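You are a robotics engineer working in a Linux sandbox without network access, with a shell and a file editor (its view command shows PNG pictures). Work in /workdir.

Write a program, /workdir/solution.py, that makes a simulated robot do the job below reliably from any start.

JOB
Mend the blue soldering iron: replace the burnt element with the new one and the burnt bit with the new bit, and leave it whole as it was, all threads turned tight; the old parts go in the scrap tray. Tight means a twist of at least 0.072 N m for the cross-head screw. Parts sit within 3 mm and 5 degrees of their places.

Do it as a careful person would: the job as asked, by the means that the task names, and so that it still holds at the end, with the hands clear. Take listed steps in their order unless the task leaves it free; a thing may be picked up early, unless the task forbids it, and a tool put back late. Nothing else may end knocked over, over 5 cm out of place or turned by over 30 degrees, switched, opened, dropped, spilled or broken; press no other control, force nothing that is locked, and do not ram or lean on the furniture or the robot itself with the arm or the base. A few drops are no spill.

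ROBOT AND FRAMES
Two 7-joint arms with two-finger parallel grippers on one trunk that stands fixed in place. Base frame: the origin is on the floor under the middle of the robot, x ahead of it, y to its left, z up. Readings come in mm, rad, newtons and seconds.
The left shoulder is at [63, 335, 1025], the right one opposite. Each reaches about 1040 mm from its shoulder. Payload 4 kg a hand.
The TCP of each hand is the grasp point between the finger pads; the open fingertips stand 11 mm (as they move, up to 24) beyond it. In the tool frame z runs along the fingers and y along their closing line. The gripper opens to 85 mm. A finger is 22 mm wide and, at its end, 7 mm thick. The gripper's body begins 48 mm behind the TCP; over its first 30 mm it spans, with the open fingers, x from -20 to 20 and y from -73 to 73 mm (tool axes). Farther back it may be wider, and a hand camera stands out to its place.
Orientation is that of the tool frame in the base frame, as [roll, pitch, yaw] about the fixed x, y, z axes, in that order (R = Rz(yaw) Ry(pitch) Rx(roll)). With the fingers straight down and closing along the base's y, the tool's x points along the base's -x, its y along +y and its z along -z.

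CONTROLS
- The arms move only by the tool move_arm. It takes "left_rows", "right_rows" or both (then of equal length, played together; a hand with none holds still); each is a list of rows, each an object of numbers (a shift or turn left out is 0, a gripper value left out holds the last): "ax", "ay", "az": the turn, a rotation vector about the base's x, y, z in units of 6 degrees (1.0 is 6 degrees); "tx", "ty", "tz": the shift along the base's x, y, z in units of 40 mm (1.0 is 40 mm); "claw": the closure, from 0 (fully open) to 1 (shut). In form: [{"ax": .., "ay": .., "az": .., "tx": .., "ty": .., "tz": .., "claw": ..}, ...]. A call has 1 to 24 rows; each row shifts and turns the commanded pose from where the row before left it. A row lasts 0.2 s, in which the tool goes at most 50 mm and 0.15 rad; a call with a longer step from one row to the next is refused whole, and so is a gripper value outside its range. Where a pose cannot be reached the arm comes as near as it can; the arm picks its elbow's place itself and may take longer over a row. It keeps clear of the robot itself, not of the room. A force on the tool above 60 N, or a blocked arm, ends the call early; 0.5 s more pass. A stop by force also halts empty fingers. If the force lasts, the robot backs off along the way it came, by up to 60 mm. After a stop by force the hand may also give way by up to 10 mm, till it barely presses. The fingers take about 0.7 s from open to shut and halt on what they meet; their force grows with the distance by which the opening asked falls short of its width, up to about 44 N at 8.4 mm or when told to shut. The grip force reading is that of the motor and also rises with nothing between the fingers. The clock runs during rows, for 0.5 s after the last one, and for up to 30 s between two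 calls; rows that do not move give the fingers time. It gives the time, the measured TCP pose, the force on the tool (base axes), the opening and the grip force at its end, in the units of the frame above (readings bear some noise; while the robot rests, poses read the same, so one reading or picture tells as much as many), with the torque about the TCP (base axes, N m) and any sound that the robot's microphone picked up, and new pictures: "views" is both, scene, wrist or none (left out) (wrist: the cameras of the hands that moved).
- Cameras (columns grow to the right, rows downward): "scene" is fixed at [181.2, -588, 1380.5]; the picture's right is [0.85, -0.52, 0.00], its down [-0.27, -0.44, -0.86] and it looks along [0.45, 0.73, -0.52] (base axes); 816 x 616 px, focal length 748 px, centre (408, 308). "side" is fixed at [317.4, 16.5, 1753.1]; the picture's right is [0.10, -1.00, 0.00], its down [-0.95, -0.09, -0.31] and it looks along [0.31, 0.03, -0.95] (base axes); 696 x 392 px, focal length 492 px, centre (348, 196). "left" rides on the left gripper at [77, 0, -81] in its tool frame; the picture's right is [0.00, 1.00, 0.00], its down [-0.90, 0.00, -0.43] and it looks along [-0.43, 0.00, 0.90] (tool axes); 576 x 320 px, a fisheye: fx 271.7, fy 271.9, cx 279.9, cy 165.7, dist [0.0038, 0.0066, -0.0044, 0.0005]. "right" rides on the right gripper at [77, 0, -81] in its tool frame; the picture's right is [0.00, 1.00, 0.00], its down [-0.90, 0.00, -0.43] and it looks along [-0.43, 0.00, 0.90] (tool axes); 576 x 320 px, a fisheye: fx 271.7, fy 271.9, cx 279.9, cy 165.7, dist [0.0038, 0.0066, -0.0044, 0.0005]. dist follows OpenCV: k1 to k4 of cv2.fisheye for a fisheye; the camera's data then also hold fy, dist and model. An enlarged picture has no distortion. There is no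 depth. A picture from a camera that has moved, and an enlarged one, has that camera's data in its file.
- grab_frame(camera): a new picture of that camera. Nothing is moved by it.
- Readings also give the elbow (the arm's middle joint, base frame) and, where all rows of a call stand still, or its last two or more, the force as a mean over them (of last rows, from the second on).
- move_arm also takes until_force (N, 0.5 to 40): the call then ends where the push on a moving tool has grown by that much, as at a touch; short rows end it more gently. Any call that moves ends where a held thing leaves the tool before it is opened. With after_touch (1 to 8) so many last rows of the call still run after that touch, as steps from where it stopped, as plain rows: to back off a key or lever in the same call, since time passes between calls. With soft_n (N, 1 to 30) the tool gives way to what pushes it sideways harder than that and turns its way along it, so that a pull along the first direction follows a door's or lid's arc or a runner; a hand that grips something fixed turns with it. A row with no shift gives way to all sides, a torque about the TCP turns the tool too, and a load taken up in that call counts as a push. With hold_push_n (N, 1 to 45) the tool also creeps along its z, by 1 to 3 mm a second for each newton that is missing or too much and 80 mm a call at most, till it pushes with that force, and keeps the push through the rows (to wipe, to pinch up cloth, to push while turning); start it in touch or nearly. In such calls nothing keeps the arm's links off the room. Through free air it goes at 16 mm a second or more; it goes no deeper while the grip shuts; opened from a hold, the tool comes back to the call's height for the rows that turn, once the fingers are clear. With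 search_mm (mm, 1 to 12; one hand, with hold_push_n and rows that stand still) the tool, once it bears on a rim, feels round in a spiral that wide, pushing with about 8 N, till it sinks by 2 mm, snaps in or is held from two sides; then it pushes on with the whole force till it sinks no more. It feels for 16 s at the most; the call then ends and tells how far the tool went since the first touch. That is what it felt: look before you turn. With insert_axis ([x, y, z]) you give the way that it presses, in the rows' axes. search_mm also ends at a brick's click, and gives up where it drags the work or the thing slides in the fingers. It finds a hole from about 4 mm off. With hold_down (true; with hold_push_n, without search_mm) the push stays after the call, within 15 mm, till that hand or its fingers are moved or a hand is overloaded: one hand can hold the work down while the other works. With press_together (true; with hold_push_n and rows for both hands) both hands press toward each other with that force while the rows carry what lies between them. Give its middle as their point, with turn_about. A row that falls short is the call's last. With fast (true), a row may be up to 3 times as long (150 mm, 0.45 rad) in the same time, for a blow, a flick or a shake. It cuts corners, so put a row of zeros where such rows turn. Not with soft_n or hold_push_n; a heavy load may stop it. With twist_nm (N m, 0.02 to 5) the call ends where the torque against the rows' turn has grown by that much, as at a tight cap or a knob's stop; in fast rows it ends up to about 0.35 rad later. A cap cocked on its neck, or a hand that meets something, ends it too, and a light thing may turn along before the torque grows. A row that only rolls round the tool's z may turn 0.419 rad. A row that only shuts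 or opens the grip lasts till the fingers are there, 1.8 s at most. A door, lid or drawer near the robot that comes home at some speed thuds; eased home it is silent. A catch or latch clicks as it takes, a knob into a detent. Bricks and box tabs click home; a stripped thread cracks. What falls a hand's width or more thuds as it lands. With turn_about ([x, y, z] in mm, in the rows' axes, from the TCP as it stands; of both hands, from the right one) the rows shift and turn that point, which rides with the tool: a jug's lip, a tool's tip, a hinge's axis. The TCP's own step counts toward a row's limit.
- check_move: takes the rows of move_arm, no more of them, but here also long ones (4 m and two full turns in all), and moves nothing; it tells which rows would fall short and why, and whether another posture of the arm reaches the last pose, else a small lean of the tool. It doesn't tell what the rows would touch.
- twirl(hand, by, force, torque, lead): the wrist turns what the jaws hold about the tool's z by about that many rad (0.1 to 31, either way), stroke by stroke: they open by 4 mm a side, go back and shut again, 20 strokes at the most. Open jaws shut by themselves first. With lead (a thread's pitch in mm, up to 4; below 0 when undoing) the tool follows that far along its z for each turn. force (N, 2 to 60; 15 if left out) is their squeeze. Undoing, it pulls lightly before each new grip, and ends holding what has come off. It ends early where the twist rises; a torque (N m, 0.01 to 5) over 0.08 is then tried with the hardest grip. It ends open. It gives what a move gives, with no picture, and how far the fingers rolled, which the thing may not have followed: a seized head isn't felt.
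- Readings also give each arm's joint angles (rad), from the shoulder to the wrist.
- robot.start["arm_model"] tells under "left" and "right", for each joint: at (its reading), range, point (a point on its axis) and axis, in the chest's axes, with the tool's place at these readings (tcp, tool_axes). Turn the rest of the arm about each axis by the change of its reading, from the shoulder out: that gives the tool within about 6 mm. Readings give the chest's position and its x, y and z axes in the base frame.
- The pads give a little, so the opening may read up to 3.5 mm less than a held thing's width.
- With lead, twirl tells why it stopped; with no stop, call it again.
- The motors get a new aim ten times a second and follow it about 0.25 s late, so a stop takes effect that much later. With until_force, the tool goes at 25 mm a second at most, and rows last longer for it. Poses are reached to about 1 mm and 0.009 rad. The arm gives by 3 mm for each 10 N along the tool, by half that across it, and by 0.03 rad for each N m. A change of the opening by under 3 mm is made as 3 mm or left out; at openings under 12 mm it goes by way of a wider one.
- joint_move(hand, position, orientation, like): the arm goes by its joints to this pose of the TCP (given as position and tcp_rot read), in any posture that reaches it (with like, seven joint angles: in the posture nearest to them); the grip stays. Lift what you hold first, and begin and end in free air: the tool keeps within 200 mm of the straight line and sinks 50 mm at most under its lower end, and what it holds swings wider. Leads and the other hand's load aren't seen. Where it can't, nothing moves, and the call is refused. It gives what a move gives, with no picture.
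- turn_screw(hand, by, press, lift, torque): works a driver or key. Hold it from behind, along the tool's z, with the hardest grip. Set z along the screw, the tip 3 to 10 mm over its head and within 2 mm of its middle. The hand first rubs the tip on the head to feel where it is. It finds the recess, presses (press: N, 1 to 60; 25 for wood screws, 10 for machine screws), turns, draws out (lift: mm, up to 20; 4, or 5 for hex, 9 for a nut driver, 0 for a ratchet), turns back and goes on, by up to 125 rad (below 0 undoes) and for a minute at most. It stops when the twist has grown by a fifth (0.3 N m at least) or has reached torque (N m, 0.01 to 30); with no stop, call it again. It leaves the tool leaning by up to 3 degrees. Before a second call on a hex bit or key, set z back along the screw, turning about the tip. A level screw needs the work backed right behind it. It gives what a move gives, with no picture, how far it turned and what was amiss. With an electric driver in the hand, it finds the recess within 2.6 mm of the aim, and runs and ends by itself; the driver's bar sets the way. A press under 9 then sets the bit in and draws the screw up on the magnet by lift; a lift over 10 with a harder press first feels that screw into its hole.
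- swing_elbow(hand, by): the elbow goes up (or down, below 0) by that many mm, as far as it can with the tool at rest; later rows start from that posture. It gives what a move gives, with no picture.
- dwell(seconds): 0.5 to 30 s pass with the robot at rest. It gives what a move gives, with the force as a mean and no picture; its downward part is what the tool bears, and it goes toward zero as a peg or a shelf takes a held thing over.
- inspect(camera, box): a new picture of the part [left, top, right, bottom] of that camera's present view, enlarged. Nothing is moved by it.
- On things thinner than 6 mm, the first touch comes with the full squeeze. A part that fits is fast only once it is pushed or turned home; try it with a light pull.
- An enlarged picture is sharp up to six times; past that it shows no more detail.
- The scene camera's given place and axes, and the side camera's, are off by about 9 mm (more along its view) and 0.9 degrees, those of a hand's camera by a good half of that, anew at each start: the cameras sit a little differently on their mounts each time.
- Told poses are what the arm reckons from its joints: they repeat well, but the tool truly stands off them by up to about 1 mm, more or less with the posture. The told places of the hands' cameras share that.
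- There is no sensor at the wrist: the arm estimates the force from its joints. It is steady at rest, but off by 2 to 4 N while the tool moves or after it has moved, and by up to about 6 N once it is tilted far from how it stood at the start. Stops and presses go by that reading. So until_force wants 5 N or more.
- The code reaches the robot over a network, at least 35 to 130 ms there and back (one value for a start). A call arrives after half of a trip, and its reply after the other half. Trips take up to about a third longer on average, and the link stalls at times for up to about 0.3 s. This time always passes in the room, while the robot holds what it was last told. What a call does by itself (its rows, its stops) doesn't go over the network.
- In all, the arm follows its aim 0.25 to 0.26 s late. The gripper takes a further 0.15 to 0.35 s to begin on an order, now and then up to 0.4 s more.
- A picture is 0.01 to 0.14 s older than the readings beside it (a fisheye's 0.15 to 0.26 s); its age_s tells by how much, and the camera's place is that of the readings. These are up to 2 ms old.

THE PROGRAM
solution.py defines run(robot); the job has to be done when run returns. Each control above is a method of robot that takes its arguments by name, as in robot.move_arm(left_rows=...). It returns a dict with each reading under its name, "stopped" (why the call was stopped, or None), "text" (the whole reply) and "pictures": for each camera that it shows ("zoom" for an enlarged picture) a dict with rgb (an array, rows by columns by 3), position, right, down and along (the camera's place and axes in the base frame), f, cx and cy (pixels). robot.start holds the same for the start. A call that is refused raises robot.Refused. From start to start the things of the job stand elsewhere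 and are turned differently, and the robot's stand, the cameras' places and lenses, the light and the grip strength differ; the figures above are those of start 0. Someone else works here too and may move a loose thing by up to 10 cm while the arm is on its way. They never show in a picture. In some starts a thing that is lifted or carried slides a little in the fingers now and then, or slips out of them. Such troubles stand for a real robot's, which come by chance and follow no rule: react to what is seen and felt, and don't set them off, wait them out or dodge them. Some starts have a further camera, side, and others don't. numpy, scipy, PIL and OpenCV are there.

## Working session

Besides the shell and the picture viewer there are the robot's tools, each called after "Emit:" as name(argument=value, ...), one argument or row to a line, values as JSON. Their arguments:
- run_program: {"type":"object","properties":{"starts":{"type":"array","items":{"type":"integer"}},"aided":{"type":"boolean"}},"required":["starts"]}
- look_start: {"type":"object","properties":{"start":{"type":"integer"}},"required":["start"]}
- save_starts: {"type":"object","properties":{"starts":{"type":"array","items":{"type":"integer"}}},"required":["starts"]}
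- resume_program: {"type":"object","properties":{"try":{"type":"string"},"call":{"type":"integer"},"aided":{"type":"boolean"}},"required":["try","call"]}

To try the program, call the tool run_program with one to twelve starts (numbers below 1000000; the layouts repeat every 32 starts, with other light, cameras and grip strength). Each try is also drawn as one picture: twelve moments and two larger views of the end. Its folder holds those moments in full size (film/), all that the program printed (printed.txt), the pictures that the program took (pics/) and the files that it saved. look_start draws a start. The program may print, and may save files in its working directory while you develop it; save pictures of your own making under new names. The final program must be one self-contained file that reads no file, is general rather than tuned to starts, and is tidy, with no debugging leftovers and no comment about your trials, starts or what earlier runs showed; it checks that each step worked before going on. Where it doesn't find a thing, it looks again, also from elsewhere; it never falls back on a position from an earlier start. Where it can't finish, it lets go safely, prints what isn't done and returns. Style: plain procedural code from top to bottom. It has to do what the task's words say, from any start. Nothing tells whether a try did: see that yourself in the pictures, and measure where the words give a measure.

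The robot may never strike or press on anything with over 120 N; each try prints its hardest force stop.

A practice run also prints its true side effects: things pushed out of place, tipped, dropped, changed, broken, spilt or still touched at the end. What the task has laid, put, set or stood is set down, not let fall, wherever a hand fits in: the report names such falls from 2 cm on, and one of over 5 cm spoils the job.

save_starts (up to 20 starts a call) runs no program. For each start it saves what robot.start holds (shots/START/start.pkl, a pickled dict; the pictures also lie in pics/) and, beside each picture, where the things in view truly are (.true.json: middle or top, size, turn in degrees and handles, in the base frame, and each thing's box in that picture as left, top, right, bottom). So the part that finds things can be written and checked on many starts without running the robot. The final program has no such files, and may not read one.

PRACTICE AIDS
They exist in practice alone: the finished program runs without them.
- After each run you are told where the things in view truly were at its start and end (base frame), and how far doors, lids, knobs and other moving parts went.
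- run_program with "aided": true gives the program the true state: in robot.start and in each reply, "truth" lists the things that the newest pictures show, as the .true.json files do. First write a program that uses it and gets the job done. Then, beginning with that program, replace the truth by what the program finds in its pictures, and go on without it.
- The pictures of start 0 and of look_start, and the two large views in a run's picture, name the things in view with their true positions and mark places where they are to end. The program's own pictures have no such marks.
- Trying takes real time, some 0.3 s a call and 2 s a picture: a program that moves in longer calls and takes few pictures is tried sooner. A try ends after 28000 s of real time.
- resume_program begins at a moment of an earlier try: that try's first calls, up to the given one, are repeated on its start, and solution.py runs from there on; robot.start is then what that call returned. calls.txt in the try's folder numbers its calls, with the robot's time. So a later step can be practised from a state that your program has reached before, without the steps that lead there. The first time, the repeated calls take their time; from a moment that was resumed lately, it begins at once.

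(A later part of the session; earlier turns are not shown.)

```bash
cd /workdir; ls; ls runs | tail -20; wc -l src/*.py; grep "STEP\|believed" runs/037_start*/log.txt | cut -c1-250 | head -80
```

```text
cal0.py
cal1.py
cal2.py
dims.py
drops.py
e.py
ed.py
exp1.py
kin.py
lg.sh
lib0.py
log.txt
mk.sh
mkdrops.py
off.py
offall.py
pics
pv.py
runs
sh.py
shots
solution.py
src
src_031
src_032
src_033
src_034
src_035
start0
t1.py
t2.py
t_absent.py
t_aim.py
t_aim2.py
t_all.py
t_all2.py
t_b1.py
t_b2.py
t_balls.py
t_bare.py
t_bare2.py
t_bench.py
t_c2.py
t_c3.py
t_cam.py
t_cases.py
t_ch.py
t_diff.py
t_drop.py
t_drv.py
t_drv2.py
t_fl.py
t_h.py
t_h2.py
t_hand.py
t_hv.py
t_kin.py
t_leaf.py
t_lean.py
t_lie.py
t_lie2.py
t_m.py
t_m2.py
t_near.py
t_near2.py
t_nov.py
t_pairs.py
t_pass.py
t_paths.py
t_pk.py
t_pr.py
t_q.py
t_q2.py
t_q3.py
t_r.py
t_reach.py
t_ref.py
t_refit.py
t_search.py
t_sh.py
t_spin.py
t_st.py
t_stand.py
t_sv.py
t_tip.py
t_tool.py
t_tool2.py
t_way.py
t_when.py
th.py
tmp
tools_sheet.py
vc.py
vf.py
vis0.py
vv.py
vz.py
031_start4
031_start9
032_start13
032_start18
032_start26
032_start7
033_start13
033_start18
033_start26
033_start7
034_start16
034_start27
034_start3
034_start5
035_start1001
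035_start1002
035_start1003
035_start1004
037_start1002
037_start2
  193 src/dev.py
  400 src/p1.py
   70 src/p2.py
   40 src/p3.py
  343 src/p4.py
   55 src/p5.py
  248 src/p6.py
  271 src/p7.py
  211 src/p8.py
  141 src/p9.py
 1972 total
runs/037_start1002/log.txt:STEP right 76 [ 0.46  0.67  0.24  1.39  0.38  0.56 -1.42] asked [ 0.45  0.67  0.22  1.39  0.39  0.57 -1.43] F [ 3.2  4.  -4.5] w 33.3 [([500.0, -73.0, 959.0], 1, -90.0)]
runs/037_start1002/log.txt:STEP right 77 [ 0.11  0.84 -0.01  1.56  1.02 -0.31 -0.92] asked [ 0.12  0.84  0.01  1.56  1.03 -0.32 -0.93] F [ 3.6  4.5 -3.2] w 33.3 [([500.0, -73.0, 959.0], 1, -90.0)]
runs/037_start1002/log.txt:STEP right 78 [-0.21  1.   -0.2   1.73  1.66 -1.2  -0.43] asked [-0.21  1.   -0.19  1.73  1.66 -1.2  -0.43] F [ 1.6  4.  -2.7] w 33.3 [([500.0, -73.0, 959.0], 1, -90.0)]
runs/037_start1002/log.txt:STEP left 79 [-0.51  1.16 -0.78  2.01 -1.37  0.93  2.69] asked [-0.51  1.17 -0.79  2.01 -1.36  0.93  2.68] F [ 2.8  5.2 -4.6] w 33.3 [([469.0, -46.0, 982.0], 14, -87.0)]
runs/037_start1002/log.txt:   believed [468.4  -44.32 980.13] [([469.0, -47.0, 982.0], 14, -87.0)]
runs/037_start1002/log.txt:STEP left 82 [-0.09  0.79 -0.24  1.51 -1.    1.45  0.82] asked [-0.08  0.78 -0.22  1.51 -1.01  1.45  0.82] F [ 2.3  3.8 -3.7] w 33.3 [([472.0, -24.0, 997.0], 82, -108.0)]
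runs/037_start1002/log.txt:   believed [471.03 -21.73 996.98] [([472.0, -24.0, 997.0], 82, -108.0)]
runs/037_start1002/log.txt:STEP left 85 [ 0.36  0.71  0.45  1.08 -0.96  1.86 -1.08] asked [ 0.39  0.71  0.5   1.08 -0.99  1.88 -1.07] F [ 1.1  3.1 -3.5] w 33.3 [([492.0, 15.0, 1033.0], 134, -122.0)]
runs/037_start1002/log.txt:   believed [ 492.02   15.88 1035.15] [([492.0, 15.0, 1034.0], 134, -121.0)]
runs/037_start1002/log.txt:STEP left 88 [ 0.99  0.5   0.99  1.08 -0.52  1.55 -2.57] asked [ 1.02  0.51  1.04  1.09 -0.54  1.55 -2.55] F [-0.7 -0.1 -2.8] w 32.8 [([553.0, 65.0, 1088.0], 101, -32.0)]
runs/037_start1002/log.txt:   believed [ 554.12   65.1  1089.25] [([553.0, 65.0, 1088.0], 101, -32.0)]
runs/037_start1002/log.txt:STEP left 91 [ 0.83  0.64  1.01  0.85 -0.74  1.71 -2.67] asked [ 0.82  0.63  0.98  0.86 -0.72  1.69 -2.68] F [ 0.6  0.3 -1.5] w 32.8 [([588.0, 41.0, 1088.0], 101, -58.0)]
runs/037_start1002/log.txt:   believed [ 589.03   40.9  1089.47] [([588.0, 41.0, 1088.0], 101, -58.0)]
runs/037_start2/log.txt:STEP right 75 [ 0.73  0.4   0.45  1.28 -0.3   1.62 -2.03] asked [ 0.75  0.41  0.48  1.27 -0.32  1.62 -2.03] F [-0.4  0.8  0.7] w 33.2 [([501.0, -74.0, 958.0], 0, -89.0)]
runs/037_start2/log.txt:STEP right 76 [ 0.44  0.39  0.56  1.32  0.07  1.06 -1.89] asked [ 0.44  0.39  0.55  1.32  0.08  1.06 -1.9 ] F [ 0.4 -0.4  2.6] w 33.2 [([501.0, -73.0, 958.0], 0, -89.0)]
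runs/037_start2/log.txt:STEP right 77 [ 0.14  0.38  0.65  1.36  0.45  0.5  -1.74] asked [ 0.13  0.37  0.63  1.36  0.47  0.51 -1.77] F [0.6 0.  0.9] w 33.2 [([501.0, -73.0, 958.0], 0, -89.0)]
runs/037_start2/log.txt:STEP right 78 [-0.23  0.52 -0.07  1.45  0.83  0.4  -1.31] asked [-0.24  0.52 -0.09  1.46  0.86  0.4  -1.32] F [0.9 0.5 0.6] w 33.2 [([501.0, -73.0, 958.0], 0, -89.0)]
runs/037_start2/log.txt:STEP right 79 [-0.58  0.64 -0.74  1.55  1.18  0.26 -0.85] asked [-0.61  0.66 -0.8   1.55  1.24  0.29 -0.88] F [1.8 1.6 0.9] w 33.2 [([501.0, -73.0, 958.0], 0, -89.0)]
runs/037_start2/log.txt:STEP right 80 [-0.46  0.79 -0.57  1.47  1.57 -0.54 -0.8 ] asked [-0.47  0.79 -0.59  1.47  1.58 -0.52 -0.8 ] F [ 0.9 -0.6  1.9] w 33.2 [([501.0, -74.0, 958.0], 0, -89.0)]
runs/037_start2/log.txt:STEP right 81 [-0.33  0.92 -0.36  1.4   1.92 -1.34 -0.72] asked [-0.34  0.92 -0.37  1.39  1.93 -1.34 -0.72] F [ 1.3 -2.1  3.8] w 33.2 [([501.0, -74.0, 958.0], 0, -89.0)]
runs/037_start2/log.txt:STEP right 82 [-0.25  1.09 -0.3   1.48  1.93 -1.24 -0.65] asked [-0.24  1.09 -0.28  1.48  1.93 -1.26 -0.65] F [1.2 0.5 3.8] w 33.2 [([501.0, -73.0, 958.0], 0, -89.0)]
runs/037_start2/log.txt:STEP left 83 [-0.63  0.92 -1.06  2.1  -1.53  0.6   2.77] asked [-0.64  0.93 -1.09  2.1  -1.52  0.57  2.77] F [ 0.7 -1.  -0.4] w 33.2 [([486.0, -51.0, 1037.0], 7, -80.0)]
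runs/037_start2/log.txt:   believed [ 486.73  -50.57 1036.52] [([487.0, -52.0, 1037.0], 6, -80.0)]
runs/037_start2/log.txt:STEP left 86 [-0.05  0.65 -0.27  1.44 -0.85  1.36  0.7 ] asked [-0.06  0.66 -0.29  1.44 -0.84  1.36  0.7 ] F [-0.1 -2.6 -0.5] w 33.2 [([483.0, -25.0, 1012.0], 77, -106.0)]
runs/037_start2/log.txt:   believed [ 482.5   -24.08 1012.58] [([483.0, -25.0, 1012.0], 77, -106.0)]
runs/037_start2/log.txt:STEP left 89 [ 0.56  0.35  0.48  1.57 -0.91  1.2  -0.59] asked [ 0.6   0.36  0.55  1.57 -0.93  1.21 -0.58] F [ 0.1 -0.8 -0.7] w 33.2 [([529.0, 3.0, 1037.0], 110, -78.0)]
runs/037_start2/log.txt:   believed [ 527.29    2.84 1038.74] [([529.0, 4.0, 1037.0], 110, -78.0)]
runs/037_start2/log.txt:STEP left 92 [ 1.05  0.78  1.3   0.72 -0.56  1.89 -3.02] asked [ 1.06  0.8   1.37  0.72 -0.62  1.9  -2.99] F [ 1.1  0.6 -1.1] w 32.4 [([563.0, 65.0, 1092.0], 102, 22.0)]
runs/037_start2/log.txt:   believed [ 552.38   69.8  1091.23] [([563.0, 65.0, 1092.0], 102, 22.0)]
runs/037_start2/log.txt:STEP left 95 [ 1.04  0.71  1.38  0.93 -0.86  1.72 -2.77] asked [ 1.03  0.69  1.34  0.92 -0.84  1.7  -2.78] F [-0.3  0.5 -0.7] w 32.4 [([592.0, 28.0, 1094.0], 115, -31.0)]
runs/037_start2/log.txt:   believed [ 581.99   33.52 1090.96] [([592.0, 28.0, 1094.0], 115, -31.0)]
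```

```bash
cd /workdir; cat src/p1.py src/p2.py
```

```text
"""Mend the soldering iron: change its element and its bit.

Lengths are in mm. A pose is a pair (position, rotation matrix). The frame of a
round part has its origin at the part's foot and its z along the part's axis.
"""
import contextlib
import functools
import itertools
import time

import cv2
import numpy as np
from scipy.ndimage import maximum_filter1d
from scipy.optimize import least_squares
from scipy.spatial.transform import Rotation

X, Y, UP = np.eye(3)
HANDS = ("left", "right")
SIDE = {"left": 1, "right": -1}
BENCH_EDGE = 400        # x of the front edge

# Besides these, state holds the robot, its last reading, its arms' models, the cameras' mounts and the bench's height.
state = {"vain hunts": 0, "dice": np.random.default_rng(0)}
things = {}     # name -> pose in the base frame, as last seen or set down
hosts = {}      # name -> the thing that it sits on or in
held = {}       # hand -> (name, pose in the tool frame)
homes = {}      # name -> the pose that it was first taken from
stations = []   # views of the bench as it was at first


class Failed(Exception):
    """A step did not work."""


class NoWay(Failed):
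    """An arm cannot get to a place."""


class Dropped(Failed):
    """A thing has left the fingers; the arguments are its name and the place."""


def kind_of(name):
    return name.split()[-1]


def other_hand(hand):
    return HANDS[hand == "left"]


# ---------------------------------------------------------------- geometry

def unit(v):
    return v / np.linalg.norm(v, axis=-1, keepdims=True)


def turn(vector):
    return Rotation.from_rotvec(vector).as_matrix()


def turn_between(a, b):
    return Rotation.from_matrix(b @ np.swapaxes(a, -1, -2)).as_rotvec()


def about(axis, degrees):
    return turn(axis * np.radians(degrees))


def heading(degrees):
    return about(UP, degrees) @ X


def bearing(v):
    return np.degrees(np.arctan2(v[1], v[0]))


def join(a, b):
    return a[0] + a[1] @ b[0], a[1] @ b[1]


def invert(a):
    return -a[1].T @ a[0], a[1].T


def place(frame, points):
    return np.asarray(points, float) @ frame[1].T + frame[0]


def shifted(frame, shift):
    return frame[0] + shift, frame[1]


def backed(tool, distance):
    return shifted(tool, -distance * tool[1][:, 2])


def spun(frame, degrees):
    return frame[0], frame[1] @ about(UP, degrees)


def close(a, b, distance, degrees):
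    return np.linalg.norm(a[0] - b[0]) < distance and np.linalg.norm(turn_between(a[1], b[1])) < np.radians(degrees)


def stands(frame):
    return frame[1][2, 2] > 0.7


def lies(frame):
    return abs(frame[1][2, 2]) < 0.7


def tool_axes(side, tilt):
    """The tool leans by tilt from straight down, its wrist toward the bearing side, its camera on top."""
    return about(UP, side) @ about(Y, tilt + 180)


# ---------------------------------------------------------------- readings and plain moves

def call(name, **args):
    reply = getattr(state["robot"], name)(**args)
    if "left_position" in reply:
        state["now"] = reply
    return reply


def reading(hand, name):
    return np.array(state["now"][hand + "_" + name], float)


def pose(hand):
    return reading(hand, "position"), Rotation.from_euler("xyz", reading(hand, "tcp_rot")).as_matrix()


def width(hand):
    return float(reading(hand, "gripper_width"))


def fingertip(opening):
    """How far the fingertips stand beyond the TCP."""
    return np.sqrt(57.5 ** 2 - (opening / 2 - 5.7) ** 2) - 33


def row(shift=(0, 0, 0), spin=(0, 0, 0)):
    values = np.r_[np.asarray(shift) / 40, np.degrees(spin) / 6]
    return dict(zip(("tx", "ty", "tz", "ax", "ay", "az"), values.tolist()))


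def check_grip(hand, stopped=None):
    if hand in held and "left the tool" in (stopped or ""):
        set_fingers(hand, 0)
    if hand in held and width(hand) < 3:
        name, grasp = held.pop(hand)
        raise Dropped(name, join(pose(hand), grasp)[0])


def play(hand, rows, **how):
    """Run rows; tell why they were stopped, if they were."""
    for first in range(0, len(rows), 24):
        stopped = call("move_arm", **{hand + "_rows": rows[first:first + 24]}, **how)["stopped"]
        check_grip(hand, stopped)
        if stopped:
            return stopped
    return None


def shift_by(hand, shift, step=30, **how):
    count = int(np.linalg.norm(shift) / step) + 1
    return play(hand, [row(np.asarray(shift) / count)] * count, **how)


def move_to(hand, goal, step=30, **how):
    start = pose(hand)
    shift, spin = goal[0] - start[0], turn_between(start[1], goal[1])
    count = int(max(np.linalg.norm(shift) / step, np.linalg.norm(spin) / 0.14)) + 1
    return play(hand, [row(shift / count, spin / count)] * count, **how)


def settle(hand, point, goal, within=0.5, tries=4):
    """Nudge the tool until a point of the tool frame is at the goal."""
    for _ in range(tries):
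        miss = goal - place(pose(hand), point)
        if np.linalg.norm(miss) < within:
            break
        shift_by(hand, 0.85 * miss)


def set_fingers(hand, opening):
    call("move_arm", **{hand + "_rows": [{"claw": float(np.clip(1 - opening / 85, 0, 1))}]})


# ---------------------------------------------------------------- the arm's model

def chain(hand, angles):
    """Tool poses, joint points and joint axes for many sets of joint angles."""
    model = state["arms"][hand]
    axes = np.tile(np.array(state["now"]["chest axes"]).T, (len(angles), 1, 1))
    origin = np.tile(state["now"]["chest position"], (len(angles), 1))
    points, hinges = [], []
    for k in range(7):
        point, hinge = np.array(model["point"][k]), unit(np.array(model["axis"][k]))
        points.append(axes @ point + origin)
        hinges.append(axes @ hinge)
        axes = axes @ turn(np.outer(angles[:, k] - model["at"][k], hinge))
        origin = points[-1] - axes @ point
    return (axes @ model["tcp"] + origin, axes @ np.array(model["tool_axes"]).T,
            np.stack(points, 1), np.stack(hinges, 1))


def solve_joints(hand, angles, position, axes, rounds):
    """Damped inverse kinematics; gives the angles, the miss in mm and the nearness to a singular posture."""
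    low, high = np.array(state["arms"][hand]["range"]).T
    for _ in range(rounds):
        at, facing, points, hinges = chain(hand, angles)
        miss = np.hstack([(position - at) / 300, turn_between(facing, axes)])
        rates = np.concatenate([np.cross(hinges, at[:, None] - points) / 300, hinges], 2)
        gram = np.swapaxes(rates, 1, 2) @ rates
        step = (rates @ np.linalg.solve(gram + 1e-3 * np.eye(6), miss[..., None]))[..., 0]
        step /= np.maximum(1, np.abs(step).max(1, keepdims=True) / 0.5)
        angles = np.clip(angles + step, low + 0.06, high - 0.06)
    return angles, 300 * np.linalg.norm(miss, axis=1), np.sqrt(np.abs(np.linalg.eigvalsh(gram)[:, 0]))


def arm_balls(hand, angles, opening):
    """Balls that cover the hand, the gap between its fingers and the forearm: their middles and radii."""
    at, facing, points, _ = chain(hand, angles)
    tip, half = fingertip(opening), opening / 2
    balls = [(77, 0, -100, 25), (50, 0, -125, 25), (0, 0, -70, 25)]
    balls += [(0, 0, z, 40) for z in (-120, -155, -195, -235, -275)] + [(0, 0, -310, 58)]
    for s in (-1, 1):
        balls += [(-43, 9 * s, -92, 12), (-43, 9 * s, -110, 12), (56, 27 * s, -154, 22)]
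        balls += [(x, s * (half + y), tip - z, 0) for x in (-11, 11) for y, z in ((0, 2), (7, 2), (10, 18), (16, 38))]
        balls += [(x, s * half * share, tip - 2, 0) for x in (-11, 11) for share in (0.2, 0.5, 0.75)]
        balls += [(0, s * (half + 12), tip - 55, 17), (0, s * (half / 3 + 40), -63, 21)]
    balls = np.array(balls)
    middles = at[:, None] + balls[:, :3] @ np.swapaxes(facing, 1, 2)
    forearm = [points[:, 5] + (points[:, 3] - points[:, 5]) * f for f in (0.2, 0.4, 0.6, 0.8, 1)]
    return np.concatenate([middles, np.stack(forearm, 1)], 1), np.r_[balls[:, 3], [55] * 5]


def gaps(middles, radii, skip=(), bench=True):
    """The room that each ball has from the bench and from the known things on it."""
    room = middles[..., 2] - (state["bench"] if bench else 0)
    for name, frame in things.items():
        if name in skip:
            continue
        for a, b, radius, top in BULK[kind_of(name)]:
            a, b = place(frame, [a, b])
            run = (b - a)[:2]
            off = middles[..., :2] - a[:2]
            off = off - np.clip(off @ run / (run @ run + 1e-9), 0, 1)[..., None] * run
            out, over = np.linalg.norm(off, axis=-1) - radius, middles[..., 2] - max(a[2], b[2]) - top
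            room = np.minimum(room, np.hypot(np.maximum(out, 0), np.maximum(over, 0))
                              + np.minimum(np.maximum(out, over), 0))
    return room - radii


def load_balls(hand, angles):
    """Balls that cover what the hand holds."""
    if hand not in held:
        return np.empty((len(angles), 0, 3)), np.empty(0)
    name, grasp = held[hand]
    at, facing, _, _ = chain(hand, angles)
    balls = np.array([(*end, radius) for a, b, radius, _ in BULK[kind_of(name)] for end in np.linspace(a, b, 5)])
    return at[:, None] + place(grasp, balls[:, :3]) @ np.swapaxes(facing, 1, 2), balls[:, 3]


def clearance(hand, angles, opening, skip=(), loaded=False):
    """The least room of the arm, and if loaded of what it holds, in each posture."""
    middles, radii = arm_balls(hand, angles, opening)
    room = (gaps(middles, radii, skip) - np.minimum(radii, 30) / 3).min(1)
    middles, radii = middles[:, radii > 20], radii[radii > 20]
    if loaded and hand in held:
        load = load_balls(hand, angles)
        room = np.minimum(room, gaps(*load, skip).min(1))
        middles, radii = np.concatenate([middles, load[0]], 1), np.r_[radii, load[1]]
    other = other_hand(hand)
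    posture = reading(other, "joint angles")[None]
    for theirs, their_radii in (arm_balls(other, posture, width(other)), load_balls(other, posture)):
        apart = np.linalg.norm(middles[:, :, None] - theirs[0], axis=-1) - radii[:, None] - their_radii
        room = np.minimum(room, apart.min((1, 2), initial=1e3) - 10)
    return room


def over_trunk(hand, angles):
    """How far the elbow or the wrist comes over the trunk, where the arm refuses to go."""
    return np.maximum(415 - np.linalg.norm(chain(hand, angles)[2][:, 3:, :2] - (-300, 0), axis=2).min(1), 0)


def rate_routes(hand, routes, opening, skip=(), near=None):
    """For each route, a list of tool poses: its cost and the best posture to begin it in.

    Postures like the present one, or like near, are preferred; the more so for carrying a load between them.
    """
    weight = 0.8 if hand in held or near is not None else 0.3
    here = reading(hand, "joint angles") if near is None else near
    seeds = [here] + [[here[0] / 2, 0.6, 0, 1.5, roll, pitch, spin]
                      for roll, pitch in ((0, 1), (0, -0.6), (1.5, 1), (-1.5, 1)) for spin in (-2, 0, 2)]
    positions = np.repeat([[p for p, _ in route] for route in routes], len(seeds), 0)
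    axes = np.repeat([[a for _, a in route] for route in routes], len(seeds), 0)
    low, high = np.array(state["arms"][hand]["range"]).T
    first = angles = solve_joints(hand, np.tile(seeds, (len(routes), 1)), positions[:, 0], axes[:, 0], 20)[0]
    worst = np.zeros(len(angles))
    for k in range(positions.shape[1]):
        angles, miss, ease = solve_joints(hand, angles, positions[:, k], axes[:, k], 5)
        margin = np.minimum(angles - low, high - angles).min(1)
        room = clearance(hand, angles, opening, skip)
        worst = np.maximum(worst, 10 * np.maximum(miss - 0.5, 0) + 20 * np.maximum(0.3 - margin, 0)
                           + 60 * np.maximum(0.12 - ease, 0) + 10 * np.maximum(0.5 - room, 0)
                           + 0.15 * np.maximum(12 - room, 0) + np.maximum(np.abs(angles[:, 2]) - 0.8, 0)
                           + 0.12 * over_trunk(hand, angles))
    cost = (worst + weight * np.abs(first - here).max(1)).reshape(len(routes), -1)
    return cost.min(1), first.reshape(len(routes), -1, 7)[np.arange(len(routes)), cost.argmin(1)]


def ways_between(hand, ends, attempt):
    """Ways from one posture to another, as lists of postures: the direct one, raised ones, then random ones."""
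    if attempt < 2:
        yield ends
    dice, line = np.random.default_rng(attempt), chain(hand, ends)[0]
    raised = (100, 0), (160, 0), (220, 0), (290, 0), (290, 80), (360, 60), (360, 160)
    detours = [(count, height, back, straight, 0) for height, back in raised[2 * max(attempt - 1, 0):]
               for count, straight in ((2, 0), (4, 0), (5, 1))]
    detours += [(4 + k % 2, *dice.uniform((150, -60, 0), (400, 180, 1)), 0.25) for k in range(80)]
    for count, height, back, straight, scatter in detours:
        knots = (np.linspace(*ends, count)
                 + scatter * dice.normal(size=(count, 7)) * np.r_[0.3, [1] * (count - 2), 0.3][:, None])
        at, facing, points, _ = chain(hand, knots)
        at += straight * (np.linspace(*line, count) - at)
        at += back * unit((points[:, 1] - at) * (1, 1, 0))
        at[:, 2] = np.maximum(at[:, 2], state["bench"] + height)
        yield np.vstack([ends[0], solve_joints(hand, knots, at, facing, 10)[0], ends[1]])


def stray(points):
    """How far a way leads out of the bench's middle, or high over it; loads are carried low and clear of the edges."""
    low = np.min([points[0], points[-1], (BENCH_EDGE + 90, -380, 0)], 0)
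    high = np.max([points[0], points[-1], (750, 380, state["bench"] + 220)], 0)
    return np.linalg.norm((points - np.clip(points, low, high)) * (1, 1, 0.2), axis=1).max()


def plan_way(hand, goal, attempt):
    """Postures up to the goal on the first way that has enough room; near its ends less will do."""
    ends = np.array([reading(hand, "joint angles"), goal])
    end_rooms = clearance(hand, ends, width(hand), loaded=True) - 2
    best = -np.inf, -np.inf, None
    for way in ways_between(hand, ends, attempt):
        postures = np.vstack([np.linspace(a, b, 25) for a, b in zip(way, way[1:])])
        points, rooms = chain(hand, postures)[0], clearance(hand, postures, width(hand), loaded=True)
        wanted = (end_rooms + 0.2 * np.linalg.norm(points[:, None] - points[[0, -1]], axis=2)).min(1)
        merit = min((rooms - np.minimum(wanted, 25)).min(), 0) - (hand in held) * max(stray(points) - 15, 0) / 30
        merit -= max(over_trunk(hand, postures).max() - over_trunk(hand, ends).max() - 10, 0) / 20
        best = max(best, (merit, rooms.min(), way), key=lambda each: each[0])
        if merit == 0:
            break
    _, room, way = best
    if room < min(*end_rooms, 3):
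        return []
    stride = 1 / (1 + attempt % 2)
    return [angles for a, b in zip(way, way[1:])
            for angles in np.linspace(a, b, int(np.ceil(np.abs(b - a)[:6].max() / stride - 0.005)) + 1)[1:]]


def joint_step(hand, angles):
    """Go by the joints to a posture nearby; tell whether the arm got there."""
    at, facing, _, _ = chain(hand, angles[None])
    try:
        stopped = call("joint_move", hand=hand, position=at[0].tolist(), like=angles.tolist(),
                       orientation=Rotation.from_matrix(facing[0]).as_euler("xyz").tolist())["stopped"]
    except state["robot"].Refused:
        return False
    check_grip(hand, stopped)
    return not stopped


def travel(hand, goal):
    """Go to a posture, on another way if need be; tell whether the arm got there."""
    for attempt in range(5):
        if np.abs(reading(hand, "joint angles") - goal).max() < 0.005:
            return True
        way = plan_way(hand, goal, attempt)
        if way and all(joint_step(hand, angles) for angles in way):
            return True
    return False


def begin_route(hand, routes, opening, skip=(), extra=0, near=None, limit=12):
    """Choose the best of the routes, go to its first pose and give its number."""
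    costs, postures = rate_routes(hand, routes, opening, skip, near)
    for best in np.argsort(costs + extra)[:3]:
        if costs[best] < limit and travel(hand, postures[best]):
            return best
    raise NoWay("the %s hand finds no way to get there" % hand)


def park(hand):
    if np.linalg.norm(pose(hand)[0] - (380, 430 * SIDE[hand], state["bench"] + 380)) < 20:
        return
    begin_route(hand, [[(np.array([380, 430 * SIDE[hand], state["bench"] + 380]), tool_axes(side, 10))]
                       for side in (120, 180, 240)], width(hand))


# ---------------------------------------------------------------- the things' shapes

def rectangle(length, breadth, z, corner=0):
    x, y = length / 2, breadth / 2
    return ([((corner - x, s * y, z), (x - corner, s * y, z)) for s in (-1, 1)]
            + [((s * x, corner - y, z), (s * x, y - corner, z)) for s in (-1, 1)])


def ring(z, radius, bearings):
    return [(*(22 * heading(b))[:2], z, radius) for b in bearings]


# Colours as log(red / green), log(green / blue) and how far they may be off.
COLOURS = {"yellow": (0.21, 1.04, 0.5), "red": (0.7, 0.24, 0.33), "wood": (0.25, 0.45, 0.2),
           "orange": (0.42, 0.35, 0.2), "blue": (-0.3, -0.55, 0.48)}
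# profile: the round wall as (z, radius); rims: circles as (x, y, z, radius); details: rims for a close fit;
# edges: lines; spot: a point near its middle; size: how far it reaches from there; grain: the size of its telling
# features; rests: ways to rest on the bench as (tilt, height of the spot, colour of the spot).
SHAPES = {
    "screw": {"profile": [(0, 2.5), (9.5, 2.5), (9.5, 4.5), (19, 4.5)],
              "rims": [(0, 0, 19, 3.7), (0, 0, 9.5, 4.5), (0, 0, 0, 2.2)],
              "spot": (0, 0, 14), "size": 15, "grain": 1, "rests": [(90, 4.5, None)]},
    "head": {"rims": [(0, 0, 18.8, 2.8), (0, 0, 9.5, 4.5)]},
    "bit": {"profile": [(0, 4), (46.5, 4), (62, 0.8)], "rims": [(0, 0, 0, 4)],
            "spot": (0, 0, 50), "size": 45, "grain": 2.5,
            "rests": [(0, 50, None), (90, 4, None), (79, 8, None), (98, 3, None)]},
    "element": {"profile": [(0, 6), (11, 6), (11, 30), (12.5, 30), (12.5, 9.15), (99, 9.15)],
                "rims": [(0, 0, 0, 5.7), (0, 0, 12.5, 30), (0, 0, 99, 9.15)],
                "details": [(0, 0, 11, 30), (0, 0, 12.5, 9.15), (0, 0, 99, 4.4)] + ring(12.5, 2.9, range(0, 360, 60)),
                "spot": (0, 0, 50), "size": 55, "grain": 4.5,
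                "rests": [(0, 50, None), (103.5, 20, None), (24, 48, None), (85, 34, None)]},
    "driver": {"profile": [(1, 7), (4, 12.5), (7, 15.3), (11, 16.3), (50, 16.3), (62, 15.3), (79, 12.4), (85, 12),
                           (94.5, 13.1), (97.5, 12.7), (100.5, 11.5), (103.1, 8), (104, 3), (188.5, 3), (188.5, 2.55),
                           (200.5, 2.55), (204, 0.9)],
               "rims": [(0, 0, 16, 16.3), (0, 0, 79, 12.4), (0, 0, 101, 11), (0, 0, 188.5, 3), (0, 0, 204, 0.9)],
               "spot": (0, 0, 92), "size": 112, "grain": 5, "rests": [(91.8, 13, "orange")]},
    "iron": {"profile": [(-14, 30), (-2, 30)], "rims": [(0, 0, -2, 30), (0, 0, -14, 30)],
             "spot": (0, 0, 0), "size": 40, "grain": 5, "rests": [(0, 142, None)]},
    "tray": {"edges": rectangle(160, 120, 25, 10),
             "spot": (0, 0, 4), "size": 100, "grain": 6, "rests": [(0, 4, "yellow")]},
    "rack": {"edges": rectangle(160, 50, 22), "rims": [(x, 0, 22, 2.7) for x in (-60, -30, 0)] + [(52, 0, 22, 7.1)],
             "spot": (15, 0, 22), "size": 90, "grain": 5, "rests": [(0, 22, "red")]},
    "spares": {"edges": rectangle(140, 50, 22), "rims": [(-30, 0, 22, 7.3), (45, 0, 22, 5)],
               "spot": (0, 0, 22), "size": 75, "grain": 5, "rests": [(0, 22, "wood")]},
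    "leaflet": {},
    "pivot": {},
    "pad": {"edges": [((0, y, -15), (0, y, 15)) for y in (-2.5, 2.5)]
            + [((0, -2, z), (0, 2, z)) for z in (-17, 17)] * 2},
}
SMALL = ("screw", "bit")
THICKNESS = {"screw": 9, "bit": 8, "element": 18, "driver": 27}
# Room that a thing takes up: walls from a to b in its frame, their half width and their height above the line.
BULK = {
    "screw": [((0, 0, 3), (0, 0, 15), 4.5, 4)],
    "bit": [((0, 0, 4), (0, 0, 58), 4, 4)],
    "element": [((0, 0, 9), (0, 0, 90), 11, 9)]
    + [((0, 0, 11), 21 * heading(b) + 11 * UP, 9, 1) for b in range(0, 360, 45)],
    "driver": [((0, 0, 17), (0, 0, 87), 17, 17), ((0, 0, 100), (0, 0, 201), 3, 3)],
    "iron": [((0, 0, 0), (0, 0, 0), 30, 0), ((32, -8, 0), (32, 8, 0), 11, -78), ((0, -20, 0), (0, -36, 0), 8, -78)]
    + [((x, -32, 0), (x, 32, 0), 27, -136) for x in (-10, 15, 40)],
    "leaflet": [((x, -300, 0), (x, 140, 0), 25, top) for x, top in ((25, 25), (37, 60), (57, 140), (100, 267))],
    "tray": [(a, b, 3, 28) for a, b in rectangle(154, 114, 0)],
    "rack": [((-55, 0, 0), (55, 0, 0), 24, 22)] + [(a, b, 7, 22) for a, b in rectangle(144, 34, 0)],
    "spares": [((-45, 0, 0), (45, 0, 0), 24, 22)] + [(a, b, 7, 22) for a, b in rectangle(124, 34, 0)],
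}
# Flat tops that a loose part may come to rest on: middle and half size in the thing's frame, height over the bench.
TOPS = {"iron": ((15, 0), (50, 55), 6), "tray": ((0, 0), (77, 57), 4), "rack": ((0, 0), (80, 25), 22),
        "spares": ((0, 0), (70, 25), 22)}
```

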